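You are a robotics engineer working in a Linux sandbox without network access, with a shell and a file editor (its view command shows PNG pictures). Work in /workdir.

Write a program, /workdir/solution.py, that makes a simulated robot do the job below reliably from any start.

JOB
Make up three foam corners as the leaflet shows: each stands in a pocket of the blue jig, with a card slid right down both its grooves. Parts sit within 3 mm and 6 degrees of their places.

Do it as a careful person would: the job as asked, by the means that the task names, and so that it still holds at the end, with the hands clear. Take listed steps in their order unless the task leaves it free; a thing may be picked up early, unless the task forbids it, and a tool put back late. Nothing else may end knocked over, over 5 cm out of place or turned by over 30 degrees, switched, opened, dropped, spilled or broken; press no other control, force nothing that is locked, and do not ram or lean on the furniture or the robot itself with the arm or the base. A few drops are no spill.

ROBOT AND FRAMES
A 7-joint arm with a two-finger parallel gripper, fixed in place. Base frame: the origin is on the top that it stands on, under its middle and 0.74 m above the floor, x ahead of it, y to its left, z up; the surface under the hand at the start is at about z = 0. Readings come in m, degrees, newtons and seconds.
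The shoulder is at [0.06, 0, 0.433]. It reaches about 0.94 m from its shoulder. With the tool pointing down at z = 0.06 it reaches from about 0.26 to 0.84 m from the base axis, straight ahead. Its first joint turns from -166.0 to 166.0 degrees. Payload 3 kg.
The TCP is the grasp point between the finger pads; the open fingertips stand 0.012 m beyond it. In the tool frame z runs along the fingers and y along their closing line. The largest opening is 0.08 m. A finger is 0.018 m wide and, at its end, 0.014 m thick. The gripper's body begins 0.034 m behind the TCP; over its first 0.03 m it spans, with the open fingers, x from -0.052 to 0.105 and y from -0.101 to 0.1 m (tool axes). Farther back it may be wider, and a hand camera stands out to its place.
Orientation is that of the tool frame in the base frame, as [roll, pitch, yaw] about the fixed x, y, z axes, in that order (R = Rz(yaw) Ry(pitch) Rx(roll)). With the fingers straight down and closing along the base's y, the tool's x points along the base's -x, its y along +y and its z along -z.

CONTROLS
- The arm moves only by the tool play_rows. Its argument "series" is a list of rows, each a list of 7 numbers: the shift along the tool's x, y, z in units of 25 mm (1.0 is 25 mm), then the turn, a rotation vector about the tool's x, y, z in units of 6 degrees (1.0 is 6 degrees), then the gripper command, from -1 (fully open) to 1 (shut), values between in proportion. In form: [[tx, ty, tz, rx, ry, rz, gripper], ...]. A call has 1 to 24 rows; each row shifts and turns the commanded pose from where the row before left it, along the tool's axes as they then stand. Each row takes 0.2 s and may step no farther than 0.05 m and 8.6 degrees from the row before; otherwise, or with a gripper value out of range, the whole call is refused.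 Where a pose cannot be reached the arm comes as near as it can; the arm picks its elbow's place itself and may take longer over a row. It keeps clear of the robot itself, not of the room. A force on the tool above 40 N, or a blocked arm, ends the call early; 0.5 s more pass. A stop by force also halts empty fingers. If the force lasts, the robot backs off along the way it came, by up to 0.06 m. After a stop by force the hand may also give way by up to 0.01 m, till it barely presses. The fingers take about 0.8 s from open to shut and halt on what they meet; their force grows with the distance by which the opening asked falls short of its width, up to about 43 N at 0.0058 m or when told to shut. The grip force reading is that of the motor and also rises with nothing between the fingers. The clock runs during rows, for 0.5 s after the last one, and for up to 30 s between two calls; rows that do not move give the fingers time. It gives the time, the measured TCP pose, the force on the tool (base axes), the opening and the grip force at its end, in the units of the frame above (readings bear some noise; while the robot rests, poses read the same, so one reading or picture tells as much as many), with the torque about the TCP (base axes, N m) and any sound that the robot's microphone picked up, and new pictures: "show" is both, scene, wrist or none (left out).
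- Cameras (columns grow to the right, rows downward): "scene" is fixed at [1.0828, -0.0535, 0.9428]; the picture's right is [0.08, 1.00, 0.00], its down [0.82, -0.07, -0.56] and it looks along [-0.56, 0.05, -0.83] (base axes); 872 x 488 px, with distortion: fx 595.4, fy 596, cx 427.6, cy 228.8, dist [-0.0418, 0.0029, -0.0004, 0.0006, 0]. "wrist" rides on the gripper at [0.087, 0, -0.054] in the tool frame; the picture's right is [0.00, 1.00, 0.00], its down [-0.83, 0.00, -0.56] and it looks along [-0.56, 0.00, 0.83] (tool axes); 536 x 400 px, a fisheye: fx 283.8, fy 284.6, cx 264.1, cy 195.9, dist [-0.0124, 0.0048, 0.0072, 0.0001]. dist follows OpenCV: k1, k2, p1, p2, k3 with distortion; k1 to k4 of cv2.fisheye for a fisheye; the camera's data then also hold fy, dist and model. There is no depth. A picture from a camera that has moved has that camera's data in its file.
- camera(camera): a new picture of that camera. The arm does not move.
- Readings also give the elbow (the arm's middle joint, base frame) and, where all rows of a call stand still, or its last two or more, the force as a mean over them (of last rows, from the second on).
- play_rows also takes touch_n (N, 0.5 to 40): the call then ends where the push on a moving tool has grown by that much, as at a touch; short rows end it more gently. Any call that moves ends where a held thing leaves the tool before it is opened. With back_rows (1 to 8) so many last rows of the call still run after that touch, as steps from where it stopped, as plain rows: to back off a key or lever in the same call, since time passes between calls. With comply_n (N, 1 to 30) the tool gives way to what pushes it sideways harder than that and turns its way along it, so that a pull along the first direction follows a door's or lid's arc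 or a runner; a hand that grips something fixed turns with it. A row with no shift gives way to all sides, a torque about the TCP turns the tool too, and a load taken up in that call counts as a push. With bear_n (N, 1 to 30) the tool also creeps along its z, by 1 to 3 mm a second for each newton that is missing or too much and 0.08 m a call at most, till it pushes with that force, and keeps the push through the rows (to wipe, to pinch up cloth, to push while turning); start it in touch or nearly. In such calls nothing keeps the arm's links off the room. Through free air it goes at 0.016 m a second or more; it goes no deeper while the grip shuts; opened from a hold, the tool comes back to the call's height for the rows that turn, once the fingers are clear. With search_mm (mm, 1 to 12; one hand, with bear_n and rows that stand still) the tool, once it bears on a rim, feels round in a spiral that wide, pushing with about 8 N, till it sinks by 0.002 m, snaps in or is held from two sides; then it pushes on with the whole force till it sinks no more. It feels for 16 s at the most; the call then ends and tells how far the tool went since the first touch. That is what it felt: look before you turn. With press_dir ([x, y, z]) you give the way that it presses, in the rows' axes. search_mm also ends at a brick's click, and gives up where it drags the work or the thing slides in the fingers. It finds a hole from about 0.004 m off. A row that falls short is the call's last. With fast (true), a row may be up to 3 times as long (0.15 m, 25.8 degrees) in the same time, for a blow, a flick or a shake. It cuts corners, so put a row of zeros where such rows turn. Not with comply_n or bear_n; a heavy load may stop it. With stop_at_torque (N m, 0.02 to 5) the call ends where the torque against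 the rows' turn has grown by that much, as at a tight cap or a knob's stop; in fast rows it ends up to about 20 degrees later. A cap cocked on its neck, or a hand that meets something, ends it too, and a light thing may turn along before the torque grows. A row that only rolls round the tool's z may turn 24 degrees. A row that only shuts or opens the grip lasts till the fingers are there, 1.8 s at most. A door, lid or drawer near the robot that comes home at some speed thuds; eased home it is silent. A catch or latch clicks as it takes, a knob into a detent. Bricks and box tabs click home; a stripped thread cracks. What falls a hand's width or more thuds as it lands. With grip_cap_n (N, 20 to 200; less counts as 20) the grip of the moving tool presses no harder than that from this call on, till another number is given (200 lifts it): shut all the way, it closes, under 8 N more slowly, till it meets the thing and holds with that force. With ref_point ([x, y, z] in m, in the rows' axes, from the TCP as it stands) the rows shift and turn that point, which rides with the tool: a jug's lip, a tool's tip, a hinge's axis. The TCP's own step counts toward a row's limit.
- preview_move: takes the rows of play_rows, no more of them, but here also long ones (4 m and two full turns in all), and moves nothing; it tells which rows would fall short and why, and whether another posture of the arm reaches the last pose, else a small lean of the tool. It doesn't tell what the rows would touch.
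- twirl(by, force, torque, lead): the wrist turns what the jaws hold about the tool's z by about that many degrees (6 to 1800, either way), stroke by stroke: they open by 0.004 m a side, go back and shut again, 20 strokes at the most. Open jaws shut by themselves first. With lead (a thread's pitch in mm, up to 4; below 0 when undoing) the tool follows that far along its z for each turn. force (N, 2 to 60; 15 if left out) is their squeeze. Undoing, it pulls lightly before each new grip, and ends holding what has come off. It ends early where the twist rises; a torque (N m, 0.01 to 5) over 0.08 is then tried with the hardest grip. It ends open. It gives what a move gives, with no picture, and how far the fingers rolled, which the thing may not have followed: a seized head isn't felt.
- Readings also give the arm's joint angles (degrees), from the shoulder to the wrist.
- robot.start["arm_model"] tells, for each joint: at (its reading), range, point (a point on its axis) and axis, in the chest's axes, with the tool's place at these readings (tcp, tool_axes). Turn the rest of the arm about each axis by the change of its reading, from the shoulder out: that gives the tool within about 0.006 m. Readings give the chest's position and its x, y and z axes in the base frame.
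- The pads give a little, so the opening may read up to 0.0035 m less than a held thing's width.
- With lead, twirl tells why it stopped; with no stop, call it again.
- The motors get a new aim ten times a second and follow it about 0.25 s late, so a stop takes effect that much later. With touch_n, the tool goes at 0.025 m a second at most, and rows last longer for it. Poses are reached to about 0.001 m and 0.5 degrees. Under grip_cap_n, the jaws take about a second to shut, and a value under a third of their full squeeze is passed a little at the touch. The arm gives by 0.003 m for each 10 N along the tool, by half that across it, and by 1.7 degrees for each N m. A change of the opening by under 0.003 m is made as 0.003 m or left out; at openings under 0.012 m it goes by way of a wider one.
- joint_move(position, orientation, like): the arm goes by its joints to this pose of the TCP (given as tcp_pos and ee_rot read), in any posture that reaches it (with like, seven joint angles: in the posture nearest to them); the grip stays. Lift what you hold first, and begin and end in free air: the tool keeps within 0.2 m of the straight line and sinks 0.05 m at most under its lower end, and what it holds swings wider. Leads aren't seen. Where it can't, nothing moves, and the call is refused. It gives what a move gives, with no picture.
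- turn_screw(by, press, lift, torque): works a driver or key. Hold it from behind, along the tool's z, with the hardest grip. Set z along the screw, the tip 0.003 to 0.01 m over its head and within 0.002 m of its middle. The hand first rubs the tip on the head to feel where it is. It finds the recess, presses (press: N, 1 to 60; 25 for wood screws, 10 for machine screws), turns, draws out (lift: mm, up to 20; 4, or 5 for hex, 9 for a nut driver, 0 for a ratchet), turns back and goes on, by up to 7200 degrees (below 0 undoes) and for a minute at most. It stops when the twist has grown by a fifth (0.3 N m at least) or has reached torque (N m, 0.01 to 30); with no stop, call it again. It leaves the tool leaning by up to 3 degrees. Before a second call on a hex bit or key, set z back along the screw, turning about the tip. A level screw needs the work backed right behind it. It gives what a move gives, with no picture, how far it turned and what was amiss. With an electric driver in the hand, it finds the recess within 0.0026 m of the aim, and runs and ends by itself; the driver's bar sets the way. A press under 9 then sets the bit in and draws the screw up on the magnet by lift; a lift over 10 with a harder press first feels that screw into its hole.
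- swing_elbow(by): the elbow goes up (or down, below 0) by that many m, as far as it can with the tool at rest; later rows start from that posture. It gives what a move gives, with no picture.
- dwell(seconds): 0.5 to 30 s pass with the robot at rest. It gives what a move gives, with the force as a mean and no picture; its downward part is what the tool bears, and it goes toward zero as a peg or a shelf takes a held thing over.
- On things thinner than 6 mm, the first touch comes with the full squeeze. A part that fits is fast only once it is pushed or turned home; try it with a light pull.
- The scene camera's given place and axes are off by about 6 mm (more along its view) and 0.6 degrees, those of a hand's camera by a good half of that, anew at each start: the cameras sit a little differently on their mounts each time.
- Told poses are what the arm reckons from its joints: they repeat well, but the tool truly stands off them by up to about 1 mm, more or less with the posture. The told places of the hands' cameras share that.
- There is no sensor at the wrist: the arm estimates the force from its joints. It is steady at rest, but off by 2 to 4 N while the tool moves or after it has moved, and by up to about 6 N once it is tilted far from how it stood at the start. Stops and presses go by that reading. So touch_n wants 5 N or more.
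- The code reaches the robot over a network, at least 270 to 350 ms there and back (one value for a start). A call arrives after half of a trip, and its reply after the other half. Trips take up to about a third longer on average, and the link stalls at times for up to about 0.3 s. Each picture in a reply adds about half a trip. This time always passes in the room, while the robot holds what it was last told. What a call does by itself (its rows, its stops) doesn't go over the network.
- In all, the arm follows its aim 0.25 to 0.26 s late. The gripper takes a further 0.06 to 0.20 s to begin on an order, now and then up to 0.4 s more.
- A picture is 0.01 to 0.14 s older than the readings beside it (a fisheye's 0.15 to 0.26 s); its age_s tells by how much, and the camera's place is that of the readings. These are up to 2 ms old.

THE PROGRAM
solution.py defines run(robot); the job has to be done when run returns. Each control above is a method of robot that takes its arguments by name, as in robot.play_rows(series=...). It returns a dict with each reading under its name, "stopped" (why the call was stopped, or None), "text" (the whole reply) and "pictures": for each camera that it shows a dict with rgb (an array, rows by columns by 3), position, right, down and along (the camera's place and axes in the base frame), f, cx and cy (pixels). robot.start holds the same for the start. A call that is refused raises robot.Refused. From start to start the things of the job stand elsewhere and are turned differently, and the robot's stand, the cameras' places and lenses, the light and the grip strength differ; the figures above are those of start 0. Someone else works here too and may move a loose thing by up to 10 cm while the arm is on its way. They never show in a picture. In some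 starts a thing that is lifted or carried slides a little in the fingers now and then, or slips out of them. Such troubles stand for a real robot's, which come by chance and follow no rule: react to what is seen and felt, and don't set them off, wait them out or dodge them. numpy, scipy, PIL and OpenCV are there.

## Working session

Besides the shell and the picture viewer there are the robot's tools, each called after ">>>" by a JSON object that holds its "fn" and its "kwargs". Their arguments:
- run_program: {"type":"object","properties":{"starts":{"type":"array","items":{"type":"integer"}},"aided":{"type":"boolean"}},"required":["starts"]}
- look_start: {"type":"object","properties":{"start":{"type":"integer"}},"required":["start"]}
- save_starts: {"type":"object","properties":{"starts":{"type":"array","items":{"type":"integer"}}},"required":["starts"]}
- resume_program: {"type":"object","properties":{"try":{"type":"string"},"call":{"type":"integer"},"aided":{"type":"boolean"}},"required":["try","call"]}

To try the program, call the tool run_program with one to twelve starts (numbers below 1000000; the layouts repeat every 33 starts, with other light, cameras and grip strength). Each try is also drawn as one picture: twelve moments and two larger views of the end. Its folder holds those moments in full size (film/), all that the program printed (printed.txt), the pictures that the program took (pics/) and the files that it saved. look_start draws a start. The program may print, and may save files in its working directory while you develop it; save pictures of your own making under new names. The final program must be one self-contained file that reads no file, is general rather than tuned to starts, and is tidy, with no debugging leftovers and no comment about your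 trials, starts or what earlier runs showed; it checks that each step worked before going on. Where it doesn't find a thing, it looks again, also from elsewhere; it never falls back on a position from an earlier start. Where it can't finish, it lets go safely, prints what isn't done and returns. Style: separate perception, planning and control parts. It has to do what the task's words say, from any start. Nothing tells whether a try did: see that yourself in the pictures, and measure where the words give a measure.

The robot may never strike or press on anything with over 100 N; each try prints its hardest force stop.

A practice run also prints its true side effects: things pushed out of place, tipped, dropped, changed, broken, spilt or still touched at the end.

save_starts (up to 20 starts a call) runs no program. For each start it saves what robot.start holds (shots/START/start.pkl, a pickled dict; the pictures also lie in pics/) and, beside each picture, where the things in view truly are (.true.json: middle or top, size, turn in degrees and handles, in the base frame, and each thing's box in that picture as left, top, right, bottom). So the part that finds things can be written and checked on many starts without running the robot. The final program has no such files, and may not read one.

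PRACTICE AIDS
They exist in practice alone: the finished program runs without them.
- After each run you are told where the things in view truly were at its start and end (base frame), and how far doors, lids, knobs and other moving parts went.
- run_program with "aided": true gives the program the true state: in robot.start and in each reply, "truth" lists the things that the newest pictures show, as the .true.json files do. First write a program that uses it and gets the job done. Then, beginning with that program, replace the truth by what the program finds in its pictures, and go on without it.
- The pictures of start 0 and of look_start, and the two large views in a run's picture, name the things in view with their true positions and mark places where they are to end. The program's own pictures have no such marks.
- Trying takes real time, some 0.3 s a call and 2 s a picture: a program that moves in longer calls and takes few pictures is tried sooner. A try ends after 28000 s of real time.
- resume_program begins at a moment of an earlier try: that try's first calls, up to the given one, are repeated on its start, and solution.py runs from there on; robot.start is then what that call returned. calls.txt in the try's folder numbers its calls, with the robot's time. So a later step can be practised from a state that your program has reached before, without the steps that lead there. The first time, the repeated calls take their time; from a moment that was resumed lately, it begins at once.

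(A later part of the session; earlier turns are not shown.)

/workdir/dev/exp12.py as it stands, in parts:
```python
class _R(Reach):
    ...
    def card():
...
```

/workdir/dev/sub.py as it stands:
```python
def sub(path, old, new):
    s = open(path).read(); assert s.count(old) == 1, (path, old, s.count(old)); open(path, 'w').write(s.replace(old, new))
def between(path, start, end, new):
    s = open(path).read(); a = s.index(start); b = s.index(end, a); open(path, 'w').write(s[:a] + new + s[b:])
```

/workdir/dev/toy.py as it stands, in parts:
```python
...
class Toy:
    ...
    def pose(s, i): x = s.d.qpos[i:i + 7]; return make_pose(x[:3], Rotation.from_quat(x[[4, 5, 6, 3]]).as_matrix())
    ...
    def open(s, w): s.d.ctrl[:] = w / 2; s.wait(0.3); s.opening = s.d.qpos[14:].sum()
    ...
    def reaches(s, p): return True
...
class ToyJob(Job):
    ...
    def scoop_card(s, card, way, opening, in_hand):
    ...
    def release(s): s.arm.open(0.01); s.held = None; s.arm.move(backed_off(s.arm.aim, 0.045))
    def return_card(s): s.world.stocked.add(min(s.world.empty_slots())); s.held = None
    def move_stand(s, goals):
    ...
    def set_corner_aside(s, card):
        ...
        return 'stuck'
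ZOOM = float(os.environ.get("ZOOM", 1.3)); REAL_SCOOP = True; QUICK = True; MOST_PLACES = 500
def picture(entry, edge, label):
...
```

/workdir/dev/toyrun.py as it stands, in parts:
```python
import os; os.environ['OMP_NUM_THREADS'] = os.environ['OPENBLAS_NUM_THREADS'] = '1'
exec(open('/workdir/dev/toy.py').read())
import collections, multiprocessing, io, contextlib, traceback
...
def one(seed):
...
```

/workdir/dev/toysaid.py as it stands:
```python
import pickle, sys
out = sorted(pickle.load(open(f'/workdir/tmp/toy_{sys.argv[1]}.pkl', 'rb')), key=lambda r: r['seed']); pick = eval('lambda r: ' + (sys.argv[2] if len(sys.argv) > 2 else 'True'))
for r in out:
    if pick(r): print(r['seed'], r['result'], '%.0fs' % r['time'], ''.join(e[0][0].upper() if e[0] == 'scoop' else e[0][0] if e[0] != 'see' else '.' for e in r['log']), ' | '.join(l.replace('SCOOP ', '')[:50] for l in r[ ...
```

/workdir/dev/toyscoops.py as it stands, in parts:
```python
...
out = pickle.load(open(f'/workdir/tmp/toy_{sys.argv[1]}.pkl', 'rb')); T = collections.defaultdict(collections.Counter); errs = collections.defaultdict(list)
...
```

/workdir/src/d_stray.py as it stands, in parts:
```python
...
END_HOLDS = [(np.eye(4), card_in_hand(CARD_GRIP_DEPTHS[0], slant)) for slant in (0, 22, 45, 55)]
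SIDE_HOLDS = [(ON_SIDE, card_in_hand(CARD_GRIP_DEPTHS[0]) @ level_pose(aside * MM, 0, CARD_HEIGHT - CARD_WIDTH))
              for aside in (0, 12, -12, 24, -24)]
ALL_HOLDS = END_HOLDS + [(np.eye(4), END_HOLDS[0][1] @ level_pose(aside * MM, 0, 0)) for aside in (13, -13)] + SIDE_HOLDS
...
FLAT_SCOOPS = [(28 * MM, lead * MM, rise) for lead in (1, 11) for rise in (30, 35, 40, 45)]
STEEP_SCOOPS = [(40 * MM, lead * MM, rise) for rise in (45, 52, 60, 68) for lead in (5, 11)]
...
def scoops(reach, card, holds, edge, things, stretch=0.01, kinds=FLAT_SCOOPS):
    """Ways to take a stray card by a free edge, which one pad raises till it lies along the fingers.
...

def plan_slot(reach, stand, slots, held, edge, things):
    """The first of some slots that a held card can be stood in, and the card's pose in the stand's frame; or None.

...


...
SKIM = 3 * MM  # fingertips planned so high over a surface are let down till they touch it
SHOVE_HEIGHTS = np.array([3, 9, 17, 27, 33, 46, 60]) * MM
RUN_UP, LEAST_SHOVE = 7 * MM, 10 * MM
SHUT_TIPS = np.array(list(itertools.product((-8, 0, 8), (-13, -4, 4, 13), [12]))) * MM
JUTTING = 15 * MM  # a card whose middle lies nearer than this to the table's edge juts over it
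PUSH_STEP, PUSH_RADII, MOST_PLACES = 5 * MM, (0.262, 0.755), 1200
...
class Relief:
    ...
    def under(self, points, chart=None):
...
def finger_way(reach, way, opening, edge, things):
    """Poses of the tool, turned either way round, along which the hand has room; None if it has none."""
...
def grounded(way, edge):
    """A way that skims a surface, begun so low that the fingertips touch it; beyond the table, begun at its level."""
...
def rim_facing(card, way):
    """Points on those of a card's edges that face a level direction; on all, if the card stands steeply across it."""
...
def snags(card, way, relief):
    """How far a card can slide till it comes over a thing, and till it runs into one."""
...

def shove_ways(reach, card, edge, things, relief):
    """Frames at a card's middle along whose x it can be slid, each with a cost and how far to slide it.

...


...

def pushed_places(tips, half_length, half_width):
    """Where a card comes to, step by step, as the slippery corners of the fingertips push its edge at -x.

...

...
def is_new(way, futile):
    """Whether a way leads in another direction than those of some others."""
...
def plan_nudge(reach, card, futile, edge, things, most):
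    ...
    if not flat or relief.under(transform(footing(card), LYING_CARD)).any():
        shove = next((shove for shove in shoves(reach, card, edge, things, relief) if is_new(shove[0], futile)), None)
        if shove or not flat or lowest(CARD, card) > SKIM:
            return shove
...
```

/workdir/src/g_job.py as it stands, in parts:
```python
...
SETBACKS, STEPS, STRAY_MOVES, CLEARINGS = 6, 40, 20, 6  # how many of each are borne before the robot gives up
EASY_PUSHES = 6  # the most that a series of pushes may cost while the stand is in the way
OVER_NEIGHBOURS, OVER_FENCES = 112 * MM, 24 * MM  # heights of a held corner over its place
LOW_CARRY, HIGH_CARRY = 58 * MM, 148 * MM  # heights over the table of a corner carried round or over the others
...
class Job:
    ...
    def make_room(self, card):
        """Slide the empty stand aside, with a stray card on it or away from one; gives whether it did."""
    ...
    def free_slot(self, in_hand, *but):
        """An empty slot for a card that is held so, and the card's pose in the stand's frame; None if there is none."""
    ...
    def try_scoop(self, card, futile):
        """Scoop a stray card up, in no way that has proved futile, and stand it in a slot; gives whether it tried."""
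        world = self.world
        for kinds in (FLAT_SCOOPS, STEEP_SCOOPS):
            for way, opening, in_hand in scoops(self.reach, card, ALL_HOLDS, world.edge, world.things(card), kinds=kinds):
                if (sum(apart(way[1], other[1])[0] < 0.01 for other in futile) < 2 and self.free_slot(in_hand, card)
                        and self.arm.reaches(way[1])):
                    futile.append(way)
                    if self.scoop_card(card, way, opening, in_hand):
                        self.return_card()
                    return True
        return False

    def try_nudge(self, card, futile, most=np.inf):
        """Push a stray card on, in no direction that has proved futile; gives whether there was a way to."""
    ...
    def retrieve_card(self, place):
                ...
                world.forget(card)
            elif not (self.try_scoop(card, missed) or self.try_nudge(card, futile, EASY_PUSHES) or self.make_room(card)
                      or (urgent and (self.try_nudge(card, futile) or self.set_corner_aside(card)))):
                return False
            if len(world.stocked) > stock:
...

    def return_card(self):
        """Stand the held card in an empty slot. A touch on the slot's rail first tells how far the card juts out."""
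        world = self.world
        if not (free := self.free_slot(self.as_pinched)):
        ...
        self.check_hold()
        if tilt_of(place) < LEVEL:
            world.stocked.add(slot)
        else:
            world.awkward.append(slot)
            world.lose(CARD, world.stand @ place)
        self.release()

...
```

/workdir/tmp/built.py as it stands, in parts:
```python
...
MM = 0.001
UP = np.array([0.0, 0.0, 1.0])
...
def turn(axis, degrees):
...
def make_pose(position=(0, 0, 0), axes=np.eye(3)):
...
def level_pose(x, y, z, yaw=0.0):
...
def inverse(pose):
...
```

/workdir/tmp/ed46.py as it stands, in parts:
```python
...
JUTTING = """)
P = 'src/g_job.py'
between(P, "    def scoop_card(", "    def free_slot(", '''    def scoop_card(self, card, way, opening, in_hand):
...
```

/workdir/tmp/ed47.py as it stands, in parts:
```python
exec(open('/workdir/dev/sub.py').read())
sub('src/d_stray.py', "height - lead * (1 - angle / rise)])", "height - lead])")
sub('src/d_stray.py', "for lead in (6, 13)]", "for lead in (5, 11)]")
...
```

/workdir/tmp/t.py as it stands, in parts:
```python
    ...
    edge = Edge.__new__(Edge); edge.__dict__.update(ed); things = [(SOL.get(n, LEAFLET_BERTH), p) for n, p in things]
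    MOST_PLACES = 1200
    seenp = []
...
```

View /workdir/tmp/a.png

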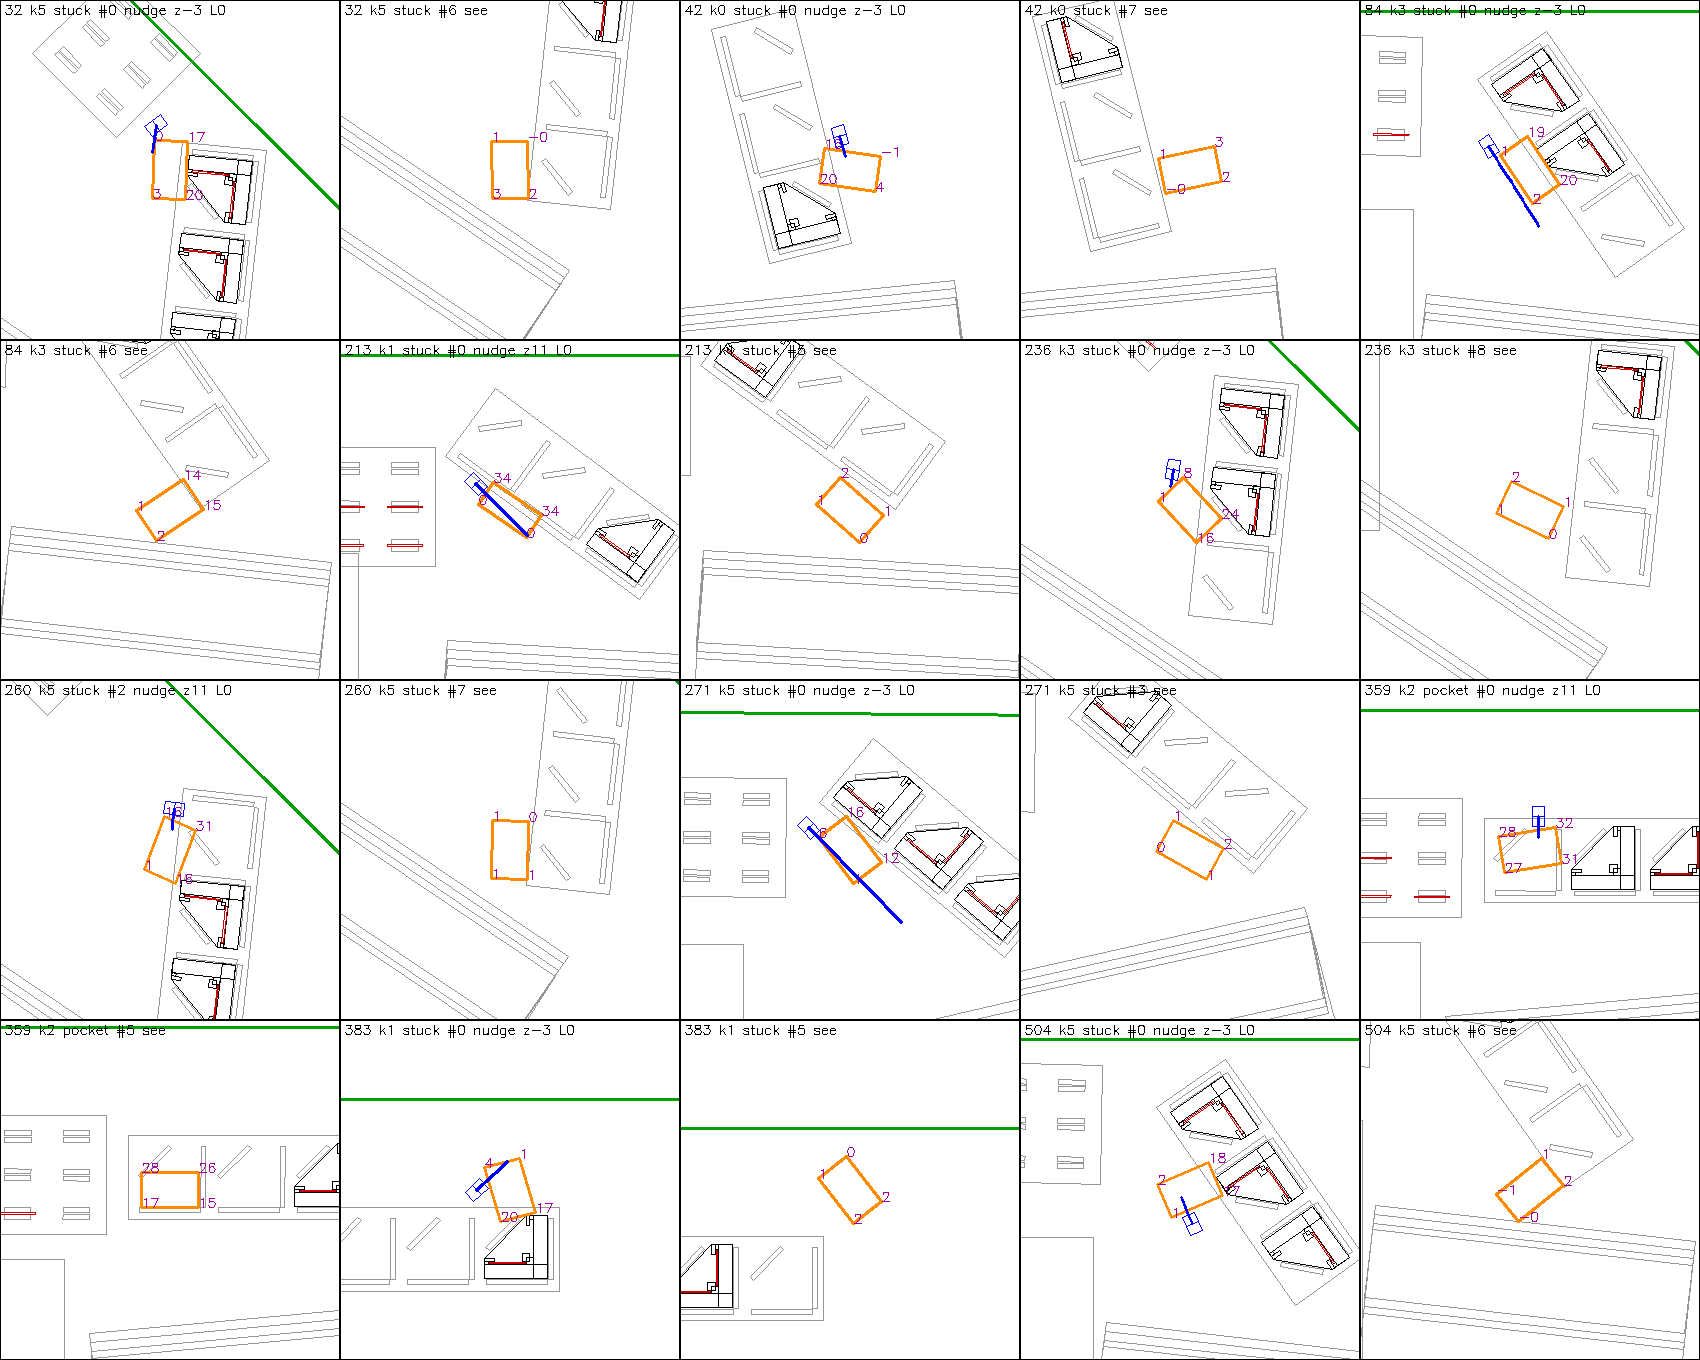

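```bash
cd /workdir; cat > tmp/ed48.py <<'E'
exec(open('/workdir/dev/sub.py').read())
P = 'src/d_stray.py'
between(P, "def shove_ways(", "def pushed_places(", '''def shove_lines(reach, card, edge, things, relief):
    """Frames at a card's middle along whose x it can be slid, each with a cost and how far to slide it.

    That is till it is clear of the things, or a little way where it may snag on one. It is a gamble to slide it
    towards a thing that will block it, or well away from the table's edge.
    """
    points, middle = transform(card, CARD.edge_points) * [1, 1, 0] + MM * UP, transform(card, CARD.middle)
    lines = [np.cross(card[:3, 1], UP) if abs(card[2, 1]) < 0.98 else card[:3, 0]]
    lines += [pose[:3, 0] for solid, pose in things if solid is JIG or solid is STAND and apart(pose, card)[0] < 0.2]
    for line, swing in itertools.product(lines, range(0, 360, 45)):
        frame = level_pose(*middle[:2], 0, np.degrees(np.arctan2(line[1], line[0])) + swing)
        way = frame[:3, 0]
        needed = next((length for length in np.arange(0.03, 0.25, 0.01)
                       if gap_from(points + length * way, things) > 8 * MM), 0.25)
        snag, block = snags(card, way, relief)
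        length, setback = min(needed, snag + 0.03, block - 4 * MM), max(-needed * way @ edge.pose[:3, 1], 0)
        goal, radius = shifted(frame, length * way), reach.radius(frame)
        if (length > LEAST_SHOVE and edge.margin(goal) > 0.03
                and min(radius, INNER_RADIUS) <= reach.radius(goal) <= max(radius, PUSH_RADII[1] - 0.08)):
            cost = needed + 2 * setback + 0.1 * (snag < needed) + 0.25 * (block < needed) + 0.03 * (swing % 90 > 0)
            yield frame, cost + GAMBLE * (block < needed or setback > 0.05), length


def shoves(reach, card, edge, things, relief, most):
    """Ways of the shut fingers that slide a card that is propped on a thing or lies on one; the cheapest first."""
    options, steps = [], np.arange(0, 0.27, PUSH_STEP)
    for frame, cost, length in shove_lines(reach, card, edge, things, relief):
        along, across, up = transform(inverse(frame), rim_facing(card, -frame[:3, 0])).T
        for yaw, aside, height in itertools.product((90, 0, 45, 135), np.arange(-32, 33, 4) * MM, SHOVE_HEIGHTS):
            met = (np.abs(across - aside) < 8 * MM) & (up < height + 0.025)
            if not met.any() or up[met].max() < height - SKIM - MM:
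                continue
            hand = make_pose(FINGERTIP * UP, turn(UP, yaw) @ HAND_DOWN)
            tips = transform(hand, SHUT_TIPS)
            start = frame @ level_pose(along[met].min() - tips[:, 0].max() - RUN_UP, aside, height)
            tops = relief.under(transform(start, tips) + steps[:, None, None] * frame[:3, 0], relief.wide_tops)
            free = steps[tops.max(axis=1) > height - MM].min(initial=np.inf) - RUN_UP - PUSH_STEP
            skims = height < 0.02 and abs(height - SKIM - tops[0].max()) < MM
            overlap = up[met].max() - height + (SKIM if skims else -5 * MM)
            flaws = 3 * abs(aside) + height + 0.15 * (overlap < MM / 2) + 0.02 * (yaw % 90 > 0)
            flaws += 0.1 * (free < length) + 6 * max(0.025 - min(free, length), 0) + GAMBLE * (free < 0.02)
            if overlap > -MM and free > LEAST_SHOVE and cost + flaws < most:
                way = [shifted(start @ hand, step * frame[:3, 0])
                       for step in steps[steps < min(free, length) + RUN_UP + PUSH_STEP]]
                options.append((cost + flaws, way[:-1:2] + way[-1:], skims))
    for _, way, skims in sorted(options, key=lambda option: option[0]):
        if (hand_has_room([way[0], shifted(way[0], 0.02 * UP)], 0, [(CARD, card)], edge)
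                and (way := finger_way(reach, way, 0, edge, things))):
            yield grounded(way, edge) if skims else way, 0.0


''')
sub(P, "RUN_UP, LEAST_SHOVE = 7 * MM, 10 * MM\n", """RUN_UP, LEAST_SHOVE = 7 * MM, 10 * MM
EASY, GAMBLE = 6, 20  # costs, counted in plain pushes: of an easy series at the most, and of a shove that may do harm
""")
sub(P, """        shove = next((shove for shove in shoves(reach, card, edge, things, relief) if is_new(shove[0], futile)), None)
""", """        options = shoves(reach, card, edge, things, relief, most)
        shove = next((shove for shove in options if is_new(shove[0], futile)), None)
""")
P = 'src/g_job.py'
sub(P, "EASY_PUSHES = 6  # the most that a series of pushes may cost while the stand is in the way\n", "")
sub(P, "def try_nudge(self, card, futile, most=np.inf):", "def try_nudge(self, card, futile, most):")
sub(P, """            elif not (self.try_scoop(card, missed) or self.try_nudge(card, futile, EASY_PUSHES) or self.make_room(card)
                      or (urgent and (self.try_nudge(card, futile) or self.set_corner_aside(card)))):
""", """            elif not (self.try_scoop(card, missed) or self.try_nudge(card, futile, EASY) or self.make_room(card)
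                      or (urgent and (self.try_nudge(card, futile, GAMBLE) or self.set_corner_aside(card)
                                      or self.try_nudge(card, futile, np.inf)))):
""")
sub(P, """        for kinds in (FLAT_SCOOPS, STEEP_SCOOPS):
            for way, opening, in_hand in scoops(self.reach, card, ALL_HOLDS, world.edge, world.things(card), kinds=kinds):
                if (sum(apart(way[1], other[1])[0] < 0.01 for other in futile) < 2 and self.free_slot(in_hand, card)
                        and self.arm.reaches(way[1])):
                    futile.append(way)
                    if self.scoop_card(card, way, opening, in_hand):
                        self.return_card()
                    return True
        return False
""", """        for way, opening, in_hand in plan_scoops(self.reach, card, futile, world.edge, world.things(card)):
            if self.free_slot(in_hand, card) and self.arm.reaches(way[1]):
                futile.append(way)
                if self.scoop_card(card, way, opening, in_hand):
                    self.return_card(sure=tilt_of(card) % 170 < 10)
                return True
        return False
""".replace("tilt_of(card) % 170 < 10", "abs(card[2, 1]) < 0.5"))
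sub(P, '''    def return_card(self):
        """Stand the held card in an empty slot. A touch on the slot's rail first tells how far the card juts out."""
''', '''    def return_card(self, sure=True):
        """Stand the held card in an empty slot. A touch on the slot's rail first tells how far the card juts out.

        Unless it stands upright, and it was sure where it lay between the pads, it is noted as one to look for there.
        """
''')
sub(P, """        if tilt_of(place) < LEVEL:
            world.stocked.add(slot)
        else:
            world.awkward.append(slot)
            world.lose(CARD, world.stand @ place)
""", """        if sure and tilt_of(place) < LEVEL:
            world.stocked.add(slot)
        else:
            world.awkward += [slot] * (tilt_of(place) > LEVEL)
            world.lose(CARD, world.stand @ place)
""")
P = 'src/d_stray.py'
sub(P, "def plan_slot(", '''def plan_scoops(reach, card, futile, edge, things):
    """The scoops that haven't failed twice, the surest first; no steep ones where a miss could send the card down."""
    steep = edge.inside(footing(card)) > 0.05
    for kinds, holds in ((FLAT_SCOOPS, END_HOLDS + SIDE_HOLDS), (FLAT_SCOOPS + STEEP_SCOOPS, ALL_HOLDS * steep)):
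        for scoop in scoops(reach, card, holds, edge, things, kinds=kinds):
            if sum(apart(scoop[0][1], way[1])[0] < 0.01 for way in futile) < 2:
                yield scoop


def plan_slot(''')
T = 'dev/toy.py'
sub(T, "def return_card(s):", "def return_card(s, sure=True):")
sub(T, "MOST_PLACES = 500", "MOST_PLACES = 1200")
E
python3 tmp/ed48.py; nohup python3 dev/toyrun.py j "$(cat tmp/hard.txt)" > tmp/j.out 2>&1 &
sleep 5; cd /workdir; while pgrep -f toyrun.py >/dev/null; do sleep 10; done; cat tmp/j.out; python3 dev/toysum.py j;  python3 dev/toyscoops.py j; python3 dev/toysaid.py j "r['result']!='ok'" | cut -c1-170
```

```text
j 217 {'CRASH': 217} time 15
   foam {'CRASH': 51} [4, 35, 56, 79, 81, 94, 96, 124, 170, 176, 179, 183, 190, 206, 215, 225, 226, 230, 238, 249, 256, 265, 266, 285, 295, 309, 310, 316, 317, 318]
   foam+card {'CRASH': 8} [7, 45, 360, 427, 472, 484, 490, 493]
   foam+jig {'CRASH': 57} [14, 17, 24, 32, 40, 61, 68, 69, 75, 76, 84, 86, 89, 90, 91, 112, 116, 131, 138, 140, 142, 147, 150, 166, 168, 186, 193, 217, 224, 232]
   foam+jig+card {'CRASH': 1} [444]
   foam+jig+stand {'CRASH': 3} [143, 164, 169]
   jig {'CRASH': 85} [2, 9, 11, 21, 28, 31, 42, 47, 49, 51, 62, 88, 97, 100, 109, 115, 117, 118, 121, 125, 130, 134, 135, 157, 162, 171, 174, 184, 187, 188]
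   jig+stand {'CRASH': 10} [71, 95, 127, 311, 356, 361, 371, 491, 513, 517]
   jig+stand+card {'CRASH': 2} [433, 469]
moves [0. 0. 0. 0. 0.] asides 0.0
2 CRASH 0s . Traceback (most recent call last): |   File "/workdir/dev/toyrun.py", line 10, in one |     try: r = j.story() |              ~~~~~~~^^ |   File "<string>", 
4 CRASH 0s . Traceback (most recent call last): |   File "/workdir/dev/toyrun.py", line 10, in one |     try: r = j.story() |              ~~~~~~~^^ |   File "<string>", 
7 CRASH 0s . Traceback (most recent call last): |   File "/workdir/dev/toyrun.py", line 10, in one |     try: r = j.story() |              ~~~~~~~^^ |   File "<string>", 
9 CRASH 0s . Traceback (most recent call last): |   File "/workdir/dev/toyrun.py", line 10, in one |     try: r = j.story() |              ~~~~~~~^^ |   File "<string>", 
11 CRASH 0s . Traceback (most recent call last): |   File "/workdir/dev/toyrun.py", line 10, in one |     try: r = j.story() |              ~~~~~~~^^ |   File "<string>",
14 CRASH 0s . Traceback (most recent call last): |   File "/workdir/dev/toyrun.py", line 10, in one |     try: r = j.story() |              ~~~~~~~^^ |   File "<string>",
17 CRASH 0s . Traceback (most recent call last): |   File "/workdir/dev/toyrun.py", line 10, in one |     try: r = j.story() |              ~~~~~~~^^ |   File "<string>",
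21 CRASH 0s . Traceback (most recent call last): |   File "/workdir/dev/toyrun.py", line 10, in one |     try: r = j.story() |              ~~~~~~~^^ |   File "<string>",
24 CRASH 0s . Traceback (most recent call last): |   File "/workdir/dev/toyrun.py", line 10, in one |     try: r = j.story() |              ~~~~~~~^^ |   File "<string>",
28 CRASH 0s . Traceback (most recent call last): |   File "/workdir/dev/toyrun.py", line 10, in one |     try: r = j.story() |              ~~~~~~~^^ |   File "<string>",
31 CRASH 0s . Traceback (most recent call last): |   File "/workdir/dev/toyrun.py", line 10, in one |     try: r = j.story() |              ~~~~~~~^^ |   File "<string>",
32 CRASH 0s . Traceback (most recent call last): |   File "/workdir/dev/toyrun.py", line 10, in one |     try: r = j.story() |              ~~~~~~~^^ |   File "<string>",
35 CRASH 0s . Traceback (most recent call last): |   File "/workdir/dev/toyrun.py", line 10, in one |     try: r = j.story() |              ~~~~~~~^^ |   File "<string>",
40 CRASH 0s . Traceback (most recent call last): |   File "/workdir/dev/toyrun.py", line 10, in one |     try: r = j.story() |              ~~~~~~~^^ |   File "<string>",
42 CRASH 0s . Traceback (most recent call last): |   File "/workdir/dev/toyrun.py", line 10, in one |     try: r = j.story() |              ~~~~~~~^^ |   File "<string>",
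45 CRASH 0s . Traceback (most recent call last): |   File "/workdir/dev/toyrun.py", line 10, in one |     try: r = j.story() |              ~~~~~~~^^ |   File "<string>",
47 CRASH 0s . Traceback (most recent call last): |   File "/workdir/dev/toyrun.py", line 10, in one |     try: r = j.story() |              ~~~~~~~^^ |   File "<string>",
49 CRASH 0s . Traceback (most recent call last): |   File "/workdir/dev/toyrun.py", line 10, in one |     try: r = j.story() |              ~~~~~~~^^ |   File "<string>",
51 CRASH 0s . Traceback (most recent call last): |   File "/workdir/dev/toyrun.py", line 10, in one |     try: r = j.story() |              ~~~~~~~^^ |   File "<string>",
56 CRASH 0s . Traceback (most recent call last): |   File "/workdir/dev/toyrun.py", line 10, in one |     try: r = j.story() |              ~~~~~~~^^ |   File "<string>",
61 CRASH 0s . Traceback (most recent call last): |   File "/workdir/dev/toyrun.py", line 10, in one |     try: r = j.story() |              ~~~~~~~^^ |   File "<string>",
62 CRASH 0s . Traceback (most recent call last): |   File "/workdir/dev/toyrun.py", line 10, in one |     try: r = j.story() |              ~~~~~~~^^ |   File "<string>",
68 CRASH 0s . Traceback (most recent call last): |   File "/workdir/dev/toyrun.py", line 10, in one |     try: r = j.story() |              ~~~~~~~^^ |   File "<string>",
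69 CRASH 0s . Traceback (most recent call last): |   File "/workdir/dev/toyrun.py", line 10, in one |     try: r = j.story() |              ~~~~~~~^^ |   File "<string>",
71 CRASH 0s . Traceback (most recent call last): |   File "/workdir/dev/toyrun.py", line 10, in one |     try: r = j.story() |              ~~~~~~~^^ |   File "<string>",
75 CRASH 0s . Traceback (most recent call last): |   File "/workdir/dev/toyrun.py", line 10, in one |     try: r = j.story() |              ~~~~~~~^^ |   File "<string>",
76 CRASH 0s . Traceback (most recent call last): |   File "/workdir/dev/toyrun.py", line 10, in one |     try: r = j.story() |              ~~~~~~~^^ |   File "<string>",
79 CRASH 0s . Traceback (most recent call last): |   File "/workdir/dev/toyrun.py", line 10, in one |     try: r = j.story() |              ~~~~~~~^^ |   File "<string>",
81 CRASH 0s . Traceback (most recent call last): |   File "/workdir/dev/toyrun.py", line 10, in one |     try: r = j.story() |              ~~~~~~~^^ |   File "<string>",
84 CRASH 0s . Traceback (most recent call last): |   File "/workdir/dev/toyrun.py", line 10, in one |     try: r = j.story() |              ~~~~~~~^^ |   File "<string>",
86 CRASH 0s . Traceback (most recent call last): |   File "/workdir/dev/toyrun.py", line 10, in one |     try: r = j.story() |              ~~~~~~~^^ |   File "<string>",
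88 CRASH 0s . Traceback (most recent call last): |   File "/workdir/dev/toyrun.py", line 10, in one |     try: r = j.story() |              ~~~~~~~^^ |   File "<string>",
89 CRASH 0s . Traceback (most recent call last): |   File "/workdir/dev/toyrun.py", line 10, in one |     try: r = j.story() |              ~~~~~~~^^ |   File "<string>",
90 CRASH 0s . Traceback (most recent call last): |   File "/workdir/dev/toyrun.py", line 10, in one |     try: r = j.story() |              ~~~~~~~^^ |   File "<string>",
91 CRASH 0s . Traceback (most recent call last): |   File "/workdir/dev/toyrun.py", line 10, in one |     try: r = j.story() |              ~~~~~~~^^ |   File "<string>",
94 CRASH 0s . Traceback (most recent call last): |   File "/workdir/dev/toyrun.py", line 10, in one |     try: r = j.story() |              ~~~~~~~^^ |   File "<string>",
95 CRASH 0s . Traceback (most recent call last): |   File "/workdir/dev/toyrun.py", line 10, in one |     try: r = j.story() |              ~~~~~~~^^ |   File "<string>",
96 CRASH 0s . Traceback (most recent call last): |   File "/workdir/dev/toyrun.py", line 10, in one |     try: r = j.story() |              ~~~~~~~^^ |   File "<string>",
97 CRASH 0s . Traceback (most recent call last): |   File "/workdir/dev/toyrun.py", line 10, in one |     try: r = j.story() |              ~~~~~~~^^ |   File "<string>",
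100 CRASH 0s . Traceback (most recent call last): |   File "/workdir/dev/toyrun.py", line 10, in one |     try: r = j.story() |              ~~~~~~~^^ |   File "<string>"
109 CRASH 0s . Traceback (most recent call last): |   File "/workdir/dev/toyrun.py", line 10, in one |     try: r = j.story() |              ~~~~~~~^^ |   File "<string>"
112 CRASH 0s . Traceback (most recent call last): |   File "/workdir/dev/toyrun.py", line 10, in one |     try: r = j.story() |              ~~~~~~~^^ |   File "<string>"
115 CRASH 0s . Traceback (most recent call last): |   File "/workdir/dev/toyrun.py", line 10, in one |     try: r = j.story() |              ~~~~~~~^^ |   File "<string>"
116 CRASH 0s . Traceback (most recent call last): |   File "/workdir/dev/toyrun.py", line 10, in one |     try: r = j.story() |              ~~~~~~~^^ |   File "<string>"
117 CRASH 0s . Traceback (most recent call last): |   File "/workdir/dev/toyrun.py", line 10, in one |     try: r = j.story() |              ~~~~~~~^^ |   File "<string>"
118 CRASH 0s . Traceback (most recent call last): |   File "/workdir/dev/toyrun.py", line 10, in one |     try: r = j.story() |              ~~~~~~~^^ |   File "<string>"
121 CRASH 0s . Traceback (most recent call last): |   File "/workdir/dev/toyrun.py", line 10, in one |     try: r = j.story() |              ~~~~~~~^^ |   File "<string>"
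124 CRASH 0s . Traceback (most recent call last): |   File "/workdir/dev/toyrun.py", line 10, in one |     try: r = j.story() |              ~~~~~~~^^ |   File "<string>"
125 CRASH 0s . Traceback (most recent call last): |   File "/workdir/dev/toyrun.py", line 10, in one |     try: r = j.story() |              ~~~~~~~^^ |   File "<string>"
127 CRASH 0s . Traceback (most recent call last): |   File "/workdir/dev/toyrun.py", line 10, in one |     try: r = j.story() |              ~~~~~~~^^ |   File "<string>"
130 CRASH 0s . Traceback (most recent call last): |   File "/workdir/dev/toyrun.py", line 10, in one |     try: r = j.story() |              ~~~~~~~^^ |   File "<string>"
131 CRASH 0s . Traceback (most recent call last): |   File "/workdir/dev/toyrun.py", line 10, in one |     try: r = j.story() |              ~~~~~~~^^ |   File "<string>"
134 CRASH 0s . Traceback (most recent call last): |   File "/workdir/dev/toyrun.py", line 10, in one |     try: r = j.story() |              ~~~~~~~^^ |   File "<string>"
135 CRASH 0s . Traceback (most recent call last): |   File "/workdir/dev/toyrun.py", line 10, in one |     try: r = j.story() |              ~~~~~~~^^ |   File "<string>"
138 CRASH 0s . Traceback (most recent call last): |   File "/workdir/dev/toyrun.py", line 10, in one |     try: r = j.story() |              ~~~~~~~^^ |   File "<string>"
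140 CRASH 0s . Traceback (most recent call last): |   File "/workdir/dev/toyrun.py", line 10, in one |     try: r = j.story() |              ~~~~~~~^^ |   File "<string>"
142 CRASH 0s . Traceback (most recent call last): |   File "/workdir/dev/toyrun.py", line 10, in one |     try: r = j.story() |              ~~~~~~~^^ |   File "<string>"
143 CRASH 0s . Traceback (most recent call last): |   File "/workdir/dev/toyrun.py", line 10, in one |     try: r = j.story() |              ~~~~~~~^^ |   File "<string>"
147 CRASH 0s . Traceback (most recent call last): |   File "/workdir/dev/toyrun.py", line 10, in one |     try: r = j.story() |              ~~~~~~~^^ |   File "<string>"
150 CRASH 0s . Traceback (most recent call last): |   File "/workdir/dev/toyrun.py", line 10, in one |     try: r = j.story() |              ~~~~~~~^^ |   File "<string>"
157 CRASH 0s . Traceback (most recent call last): |   File "/workdir/dev/toyrun.py", line 10, in one |     try: r = j.story() |              ~~~~~~~^^ |   File "<string>"
162 CRASH 0s . Traceback (most recent call last): |   File "/workdir/dev/toyrun.py", line 10, in one |     try: r = j.story() |              ~~~~~~~^^ |   File "<string>"
164 CRASH 0s . Traceback (most recent call last): |   File "/workdir/dev/toyrun.py", line 10, in one |     try: r = j.story() |              ~~~~~~~^^ |   File "<string>"
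166 CRASH 0s . Traceback (most recent call last): |   File "/workdir/dev/toyrun.py", line 10, in one |     try: r = j.story() |              ~~~~~~~^^ |   File "<string>"
168 CRASH 0s . Traceback (most recent call last): |   File "/workdir/dev/toyrun.py", line 10, in one |     try: r = j.story() |              ~~~~~~~^^ |   File "<string>"
169 CRASH 0s . Traceback (most recent call last): |   File "/workdir/dev/toyrun.py", line 10, in one |     try: r = j.story() |              ~~~~~~~^^ |   File "<string>"
170 CRASH 0s . Traceback (most recent call last): |   File "/workdir/dev/toyrun.py", line 10, in one |     try: r = j.story() |              ~~~~~~~^^ |   File "<string>"
171 CRASH 0s . Traceback (most recent call last): |   File "/workdir/dev/toyrun.py", line 10, in one |     try: r = j.story() |              ~~~~~~~^^ |   File "<string>"
174 CRASH 0s . Traceback (most recent call last): |   File "/workdir/dev/toyrun.py", line 10, in one |     try: r = j.story() |              ~~~~~~~^^ |   File "<string>"
176 CRASH 0s . Traceback (most recent call last): |   File "/workdir/dev/toyrun.py", line 10, in one |     try: r = j.story() |              ~~~~~~~^^ |   File "<string>"
179 CRASH 0s . Traceback (most recent call last): |   File "/workdir/dev/toyrun.py", line 10, in one |     try: r = j.story() |              ~~~~~~~^^ |   File "<string>"
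183 CRASH 0s . Traceback (most recent call last): |   File "/workdir/dev/toyrun.py", line 10, in one |     try: r = j.story() |              ~~~~~~~^^ |   File "<string>"
184 CRASH 0s . Traceback (most recent call last): |   File "/workdir/dev/toyrun.py", line 10, in one |     try: r = j.story() |              ~~~~~~~^^ |   File "<string>"
186 CRASH 0s . Traceback (most recent call last): |   File "/workdir/dev/toyrun.py", line 10, in one |     try: r = j.story() |              ~~~~~~~^^ |   File "<string>"
187 CRASH 0s . Traceback (most recent call last): |   File "/workdir/dev/toyrun.py", line 10, in one |     try: r = j.story() |              ~~~~~~~^^ |   File "<string>"
188 CRASH 0s . Traceback (most recent call last): |   File "/workdir/dev/toyrun.py", line 10, in one |     try: r = j.story() |              ~~~~~~~^^ |   File "<string>"
190 CRASH 0s . Traceback (most recent call last): |   File "/workdir/dev/toyrun.py", line 10, in one |     try: r = j.story() |              ~~~~~~~^^ |   File "<string>"
193 CRASH 0s . Traceback (most recent call last): |   File "/workdir/dev/toyrun.py", line 10, in one |     try: r = j.story() |              ~~~~~~~^^ |   File "<string>"
197 CRASH 0s . Traceback (most recent call last): |   File "/workdir/dev/toyrun.py", line 10, in one |     try: r = j.story() |              ~~~~~~~^^ |   File "<string>"
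206 CRASH 0s . Traceback (most recent call last): |   File "/workdir/dev/toyrun.py", line 10, in one |     try: r = j.story() |              ~~~~~~~^^ |   File "<string>"
213 CRASH 0s . Traceback (most recent call last): |   File "/workdir/dev/toyrun.py", line 10, in one |     try: r = j.story() |              ~~~~~~~^^ |   File "<string>"
215 CRASH 0s . Traceback (most recent call last): |   File "/workdir/dev/toyrun.py", line 10, in one |     try: r = j.story() |              ~~~~~~~^^ |   File "<string>"
217 CRASH 0s . Traceback (most recent call last): |   File "/workdir/dev/toyrun.py", line 10, in one |     try: r = j.story() |              ~~~~~~~^^ |   File "<string>"
< truncated lines 94-140 >
...", line 10, in one |     try: r = j.story() |              ~~~~~~~^^ |   File "<string>"
316 CRASH 0s . Traceback (most recent call last): |   File "/workdir/dev/toyrun.py", line 10, in one |     try: r = j.story() |              ~~~~~~~^^ |   File "<string>"
317 CRASH 0s . Traceback (most recent call last): |   File "/workdir/dev/toyrun.py", line 10, in one |     try: r = j.story() |              ~~~~~~~^^ |   File "<string>"
318 CRASH 0s . Traceback (most recent call last): |   File "/workdir/dev/toyrun.py", line 10, in one |     try: r = j.story() |              ~~~~~~~^^ |   File "<string>"
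321 CRASH 0s . Traceback (most recent call last): |   File "/workdir/dev/toyrun.py", line 10, in one |     try: r = j.story() |              ~~~~~~~^^ |   File "<string>"
323 CRASH 0s . Traceback (most recent call last): |   File "/workdir/dev/toyrun.py", line 10, in one |     try: r = j.story() |              ~~~~~~~^^ |   File "<string>"
324 CRASH 0s . Traceback (most recent call last): |   File "/workdir/dev/toyrun.py", line 10, in one |     try: r = j.story() |              ~~~~~~~^^ |   File "<string>"
325 CRASH 0s . Traceback (most recent call last): |   File "/workdir/dev/toyrun.py", line 10, in one |     try: r = j.story() |              ~~~~~~~^^ |   File "<string>"
326 CRASH 0s . Traceback (most recent call last): |   File "/workdir/dev/toyrun.py", line 10, in one |     try: r = j.story() |              ~~~~~~~^^ |   File "<string>"
328 CRASH 0s . Traceback (most recent call last): |   File "/workdir/dev/toyrun.py", line 10, in one |     try: r = j.story() |              ~~~~~~~^^ |   File "<string>"
330 CRASH 0s . Traceback (most recent call last): |   File "/workdir/dev/toyrun.py", line 10, in one |     try: r = j.story() |              ~~~~~~~^^ |   File "<string>"
331 CRASH 0s . Traceback (most recent call last): |   File "/workdir/dev/toyrun.py", line 10, in one |     try: r = j.story() |              ~~~~~~~^^ |   File "<string>"
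333 CRASH 0s . Traceback (most recent call last): |   File "/workdir/dev/toyrun.py", line 10, in one |     try: r = j.story() |              ~~~~~~~^^ |   File "<string>"
336 CRASH 0s . Traceback (most recent call last): |   File "/workdir/dev/toyrun.py", line 10, in one |     try: r = j.story() |              ~~~~~~~^^ |   File "<string>"
337 CRASH 0s . Traceback (most recent call last): |   File "/workdir/dev/toyrun.py", line 10, in one |     try: r = j.story() |              ~~~~~~~^^ |   File "<string>"
343 CRASH 0s . Traceback (most recent call last): |   File "/workdir/dev/toyrun.py", line 10, in one |     try: r = j.story() |              ~~~~~~~^^ |   File "<string>"
344 CRASH 0s . Traceback (most recent call last): |   File "/workdir/dev/toyrun.py", line 10, in one |     try: r = j.story() |              ~~~~~~~^^ |   File "<string>"
345 CRASH 0s . Traceback (most recent call last): |   File "/workdir/dev/toyrun.py", line 10, in one |     try: r = j.story() |              ~~~~~~~^^ |   File "<string>"
349 CRASH 0s . Traceback (most recent call last): |   File "/workdir/dev/toyrun.py", line 10, in one |     try: r = j.story() |              ~~~~~~~^^ |   File "<string>"
353 CRASH 0s . Traceback (most recent call last): |   File "/workdir/dev/toyrun.py", line 10, in one |     try: r = j.story() |              ~~~~~~~^^ |   File "<string>"
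355 CRASH 0s . Traceback (most recent call last): |   File "/workdir/dev/toyrun.py", line 10, in one |     try: r = j.story() |              ~~~~~~~^^ |   File "<string>"
356 CRASH 0s . Traceback (most recent call last): |   File "/workdir/dev/toyrun.py", line 10, in one |     try: r = j.story() |              ~~~~~~~^^ |   File "<string>"
359 CRASH 0s . Traceback (most recent call last): |   File "/workdir/dev/toyrun.py", line 10, in one |     try: r = j.story() |              ~~~~~~~^^ |   File "<string>"
360 CRASH 0s . Traceback (most recent call last): |   File "/workdir/dev/toyrun.py", line 10, in one |     try: r = j.story() |              ~~~~~~~^^ |   File "<string>"
361 CRASH 0s . Traceback (most recent call last): |   File "/workdir/dev/toyrun.py", line 10, in one |     try: r = j.story() |              ~~~~~~~^^ |   File "<string>"
368 CRASH 0s . Traceback (most recent call last): |   File "/workdir/dev/toyrun.py", line 10, in one |     try: r = j.story() |              ~~~~~~~^^ |   File "<string>"
371 CRASH 0s . Traceback (most recent call last): |   File "/workdir/dev/toyrun.py", line 10, in one |     try: r = j.story() |              ~~~~~~~^^ |   File "<string>"
381 CRASH 0s . Traceback (most recent call last): |   File "/workdir/dev/toyrun.py", line 10, in one |     try: r = j.story() |              ~~~~~~~^^ |   File "<string>"
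383 CRASH 0s . Traceback (most recent call last): |   File "/workdir/dev/toyrun.py", line 10, in one |     try: r = j.story() |              ~~~~~~~^^ |   File "<string>"
384 CRASH 0s . Traceback (most recent call last): |   File "/workdir/dev/toyrun.py", line 10, in one |     try: r = j.story() |              ~~~~~~~^^ |   File "<string>"
386 CRASH 0s . Traceback (most recent call last): |   File "/workdir/dev/toyrun.py", line 10, in one |     try: r = j.story() |              ~~~~~~~^^ |   File "<string>"
392 CRASH 0s . Traceback (most recent call last): |   File "/workdir/dev/toyrun.py", line 10, in one |     try: r = j.story() |              ~~~~~~~^^ |   File "<string>"
393 CRASH 0s . Traceback (most recent call last): |   File "/workdir/dev/toyrun.py", line 10, in one |     try: r = j.story() |              ~~~~~~~^^ |   File "<string>"
395 CRASH 0s . Traceback (most recent call last): |   File "/workdir/dev/toyrun.py", line 10, in one |     try: r = j.story() |              ~~~~~~~^^ |   File "<string>"
396 CRASH 0s . Traceback (most recent call last): |   File "/workdir/dev/toyrun.py", line 10, in one |     try: r = j.story() |              ~~~~~~~^^ |   File "<string>"
397 CRASH 0s . Traceback (most recent call last): |   File "/workdir/dev/toyrun.py", line 10, in one |     try: r = j.story() |              ~~~~~~~^^ |   File "<string>"
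399 CRASH 0s . Traceback (most recent call last): |   File "/workdir/dev/toyrun.py", line 10, in one |     try: r = j.story() |              ~~~~~~~^^ |   File "<string>"
400 CRASH 0s . Traceback (most recent call last): |   File "/workdir/dev/toyrun.py", line 10, in one |     try: r = j.story() |              ~~~~~~~^^ |   File "<string>"
402 CRASH 0s . Traceback (most recent call last): |   File "/workdir/dev/toyrun.py", line 10, in one |     try: r = j.story() |              ~~~~~~~^^ |   File "<string>"
405 CRASH 0s . Traceback (most recent call last): |   File "/workdir/dev/toyrun.py", line 10, in one |     try: r = j.story() |              ~~~~~~~^^ |   File "<string>"
406 CRASH 0s . Traceback (most recent call last): |   File "/workdir/dev/toyrun.py", line 10, in one |     try: r = j.story() |              ~~~~~~~^^ |   File "<string>"
407 CRASH 0s . Traceback (most recent call last): |   File "/workdir/dev/toyrun.py", line 10, in one |     try: r = j.story() |              ~~~~~~~^^ |   File "<string>"
410 CRASH 0s . Traceback (most recent call last): |   File "/workdir/dev/toyrun.py", line 10, in one |     try: r = j.story() |              ~~~~~~~^^ |   File "<string>"
411 CRASH 0s . Traceback (most recent call last): |   File "/workdir/dev/toyrun.py", line 10, in one |     try: r = j.story() |              ~~~~~~~^^ |   File "<string>"
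417 CRASH 0s . Traceback (most recent call last): |   File "/workdir/dev/toyrun.py", line 10, in one |     try: r = j.story() |              ~~~~~~~^^ |   File "<string>"
420 CRASH 0s . Traceback (most recent call last): |   File "/workdir/dev/toyrun.py", line 10, in one |     try: r = j.story() |              ~~~~~~~^^ |   File "<string>"
423 CRASH 0s . Traceback (most recent call last): |   File "/workdir/dev/toyrun.py", line 10, in one |     try: r = j.story() |              ~~~~~~~^^ |   File "<string>"
427 CRASH 0s . Traceback (most recent call last): |   File "/workdir/dev/toyrun.py", line 10, in one |     try: r = j.story() |              ~~~~~~~^^ |   File "<string>"
429 CRASH 0s . Traceback (most recent call last): |   File "/workdir/dev/toyrun.py", line 10, in one |     try: r = j.story() |              ~~~~~~~^^ |   File "<string>"
430 CRASH 0s . Traceback (most recent call last): |   File "/workdir/dev/toyrun.py", line 10, in one |     try: r = j.story() |              ~~~~~~~^^ |   File "<string>"
433 CRASH 0s . Traceback (most recent call last): |   File "/workdir/dev/toyrun.py", line 10, in one |     try: r = j.story() |              ~~~~~~~^^ |   File "<string>"
439 CRASH 0s . Traceback (most recent call last): |   File "/workdir/dev/toyrun.py", line 10, in one |     try: r = j.story() |              ~~~~~~~^^ |   File "<string>"
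440 CRASH 0s . Traceback (most recent call last): |   File "/workdir/dev/toyrun.py", line 10, in one |     try: r = j.story() |              ~~~~~~~^^ |   File "<string>"
441 CRASH 0s . Traceback (most recent call last): |   File "/workdir/dev/toyrun.py", line 10, in one |     try: r = j.story() |              ~~~~~~~^^ |   File "<string>"
443 CRASH 0s . Traceback (most recent call last): |   File "/workdir/dev/toyrun.py", line 10, in one |     try: r = j.story() |              ~~~~~~~^^ |   File "<string>"
444 CRASH 0s . Traceback (most recent call last): |   File "/workdir/dev/toyrun.py", line 10, in one |     try: r = j.story() |              ~~~~~~~^^ |   File "<string>"
446 CRASH 0s . Traceback (most recent call last): |   File "/workdir/dev/toyrun.py", line 10, in one |     try: r = j.story() |              ~~~~~~~^^ |   File "<string>"
449 CRASH 0s . Traceback (most recent call last): |   File "/workdir/dev/toyrun.py", line 10, in one |     try: r = j.story() |              ~~~~~~~^^ |   File "<string>"
450 CRASH 0s . Traceback (most recent call last): |   File "/workdir/dev/toyrun.py", line 10, in one |     try: r = j.story() |              ~~~~~~~^^ |   File "<string>"
451 CRASH 0s . Traceback (most recent call last): |   File "/workdir/dev/toyrun.py", line 10, in one |     try: r = j.story() |              ~~~~~~~^^ |   File "<string>"
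459 CRASH 0s . Traceback (most recent call last): |   File "/workdir/dev/toyrun.py", line 10, in one |     try: r = j.story() |              ~~~~~~~^^ |   File "<string>"
460 CRASH 0s . Traceback (most recent call last): |   File "/workdir/dev/toyrun.py", line 10, in one |     try: r = j.story() |              ~~~~~~~^^ |   File "<string>"
462 CRASH 0s . Traceback (most recent call last): |   File "/workdir/dev/toyrun.py", line 10, in one |     try: r = j.story() |              ~~~~~~~^^ |   File "<string>"
464 CRASH 0s . Traceback (most recent call last): |   File "/workdir/dev/toyrun.py", line 10, in one |     try: r = j.story() |              ~~~~~~~^^ |   File "<string>"
465 CRASH 0s . Traceback (most recent call last): |   File "/workdir/dev/toyrun.py", line 10, in one |     try: r = j.story() |              ~~~~~~~^^ |   File "<string>"
467 CRASH 0s . Traceback (most recent call last): |   File "/workdir/dev/toyrun.py", line 10, in one |     try: r = j.story() |              ~~~~~~~^^ |   File "<string>"
469 CRASH 0s . Traceback (most recent call last): |   File "/workdir/dev/toyrun.py", line 10, in one |     try: r = j.story() |              ~~~~~~~^^ |   File "<string>"
472 CRASH 0s . Traceback (most recent call last): |   File "/workdir/dev/toyrun.py", line 10, in one |     try: r = j.story() |              ~~~~~~~^^ |   File "<string>"
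474 CRASH 0s . Traceback (most recent call last): |   File "/workdir/dev/toyrun.py", line 10, in one |     try: r = j.story() |              ~~~~~~~^^ |   File "<string>"
476 CRASH 0s . Traceback (most recent call last): |   File "/workdir/dev/toyrun.py", line 10, in one |     try: r = j.story() |              ~~~~~~~^^ |   File "<string>"
477 CRASH 0s . Traceback (most recent call last): |   File "/workdir/dev/toyrun.py", line 10, in one |     try: r = j.story() |              ~~~~~~~^^ |   File "<string>"
482 CRASH 0s . Traceback (most recent call last): |   File "/workdir/dev/toyrun.py", line 10, in one |     try: r = j.story() |              ~~~~~~~^^ |   File "<string>"
483 CRASH 0s . Traceback (most recent call last): |   File "/workdir/dev/toyrun.py", line 10, in one |     try: r = j.story() |              ~~~~~~~^^ |   File "<string>"
484 CRASH 0s . Traceback (most recent call last): |   File "/workdir/dev/toyrun.py", line 10, in one |     try: r = j.story() |              ~~~~~~~^^ |   File "<string>"
488 CRASH 0s . Traceback (most recent call last): |   File "/workdir/dev/toyrun.py", line 10, in one |     try: r = j.story() |              ~~~~~~~^^ |   File "<string>"
490 CRASH 0s . Traceback (most recent call last): |   File "/workdir/dev/toyrun.py", line 10, in one |     try: r = j.story() |              ~~~~~~~^^ |   File "<string>"
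491 CRASH 0s . Traceback (most recent call last): |   File "/workdir/dev/toyrun.py", line 10, in one |     try: r = j.story() |              ~~~~~~~^^ |   File "<string>"
493 CRASH 0s . Traceback (most recent call last): |   File "/workdir/dev/toyrun.py", line 10, in one |     try: r = j.story() |              ~~~~~~~^^ |   File "<string>"
495 CRASH 0s . Traceback (most recent call last): |   File "/workdir/dev/toyrun.py", line 10, in one |     try: r = j.story() |              ~~~~~~~^^ |   File "<string>"
500 CRASH 0s . Traceback (most recent call last): |   File "/workdir/dev/toyrun.py", line 10, in one |     try: r = j.story() |              ~~~~~~~^^ |   File "<string>"
503 CRASH 0s . Traceback (most recent call last): |   File "/workdir/dev/toyrun.py", line 10, in one |     try: r = j.story() |              ~~~~~~~^^ |   File "<string>"
504 CRASH 0s . Traceback (most recent call last): |   File "/workdir/dev/toyrun.py", line 10, in one |     try: r = j.story() |              ~~~~~~~^^ |   File "<string>"
507 CRASH 0s . Traceback (most recent call last): |   File "/workdir/dev/toyrun.py", line 10, in one |     try: r = j.story() |              ~~~~~~~^^ |   File "<string>"
508 CRASH 0s . Traceback (most recent call last): |   File "/workdir/dev/toyrun.py", line 10, in one |     try: r = j.story() |              ~~~~~~~^^ |   File "<string>"
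513 CRASH 0s . Traceback (most recent call last): |   File "/workdir/dev/toyrun.py", line 10, in one |     try: r = j.story() |              ~~~~~~~^^ |   File "<string>"
515 CRASH 0s . Traceback (most recent call last): |   File "/workdir/dev/toyrun.py", line 10, in one |     try: r = j.story() |              ~~~~~~~^^ |   File "<string>"
517 CRASH 0s . Traceback (most recent call last): |   File "/workdir/dev/toyrun.py", line 10, in one |     try: r = j.story() |              ~~~~~~~^^ |   File "<string>"
519 CRASH 0s . Traceback (most recent call last): |   File "/workdir/dev/toyrun.py", line 10, in one |     try: r = j.story() |              ~~~~~~~^^ |   File "<string>"
```

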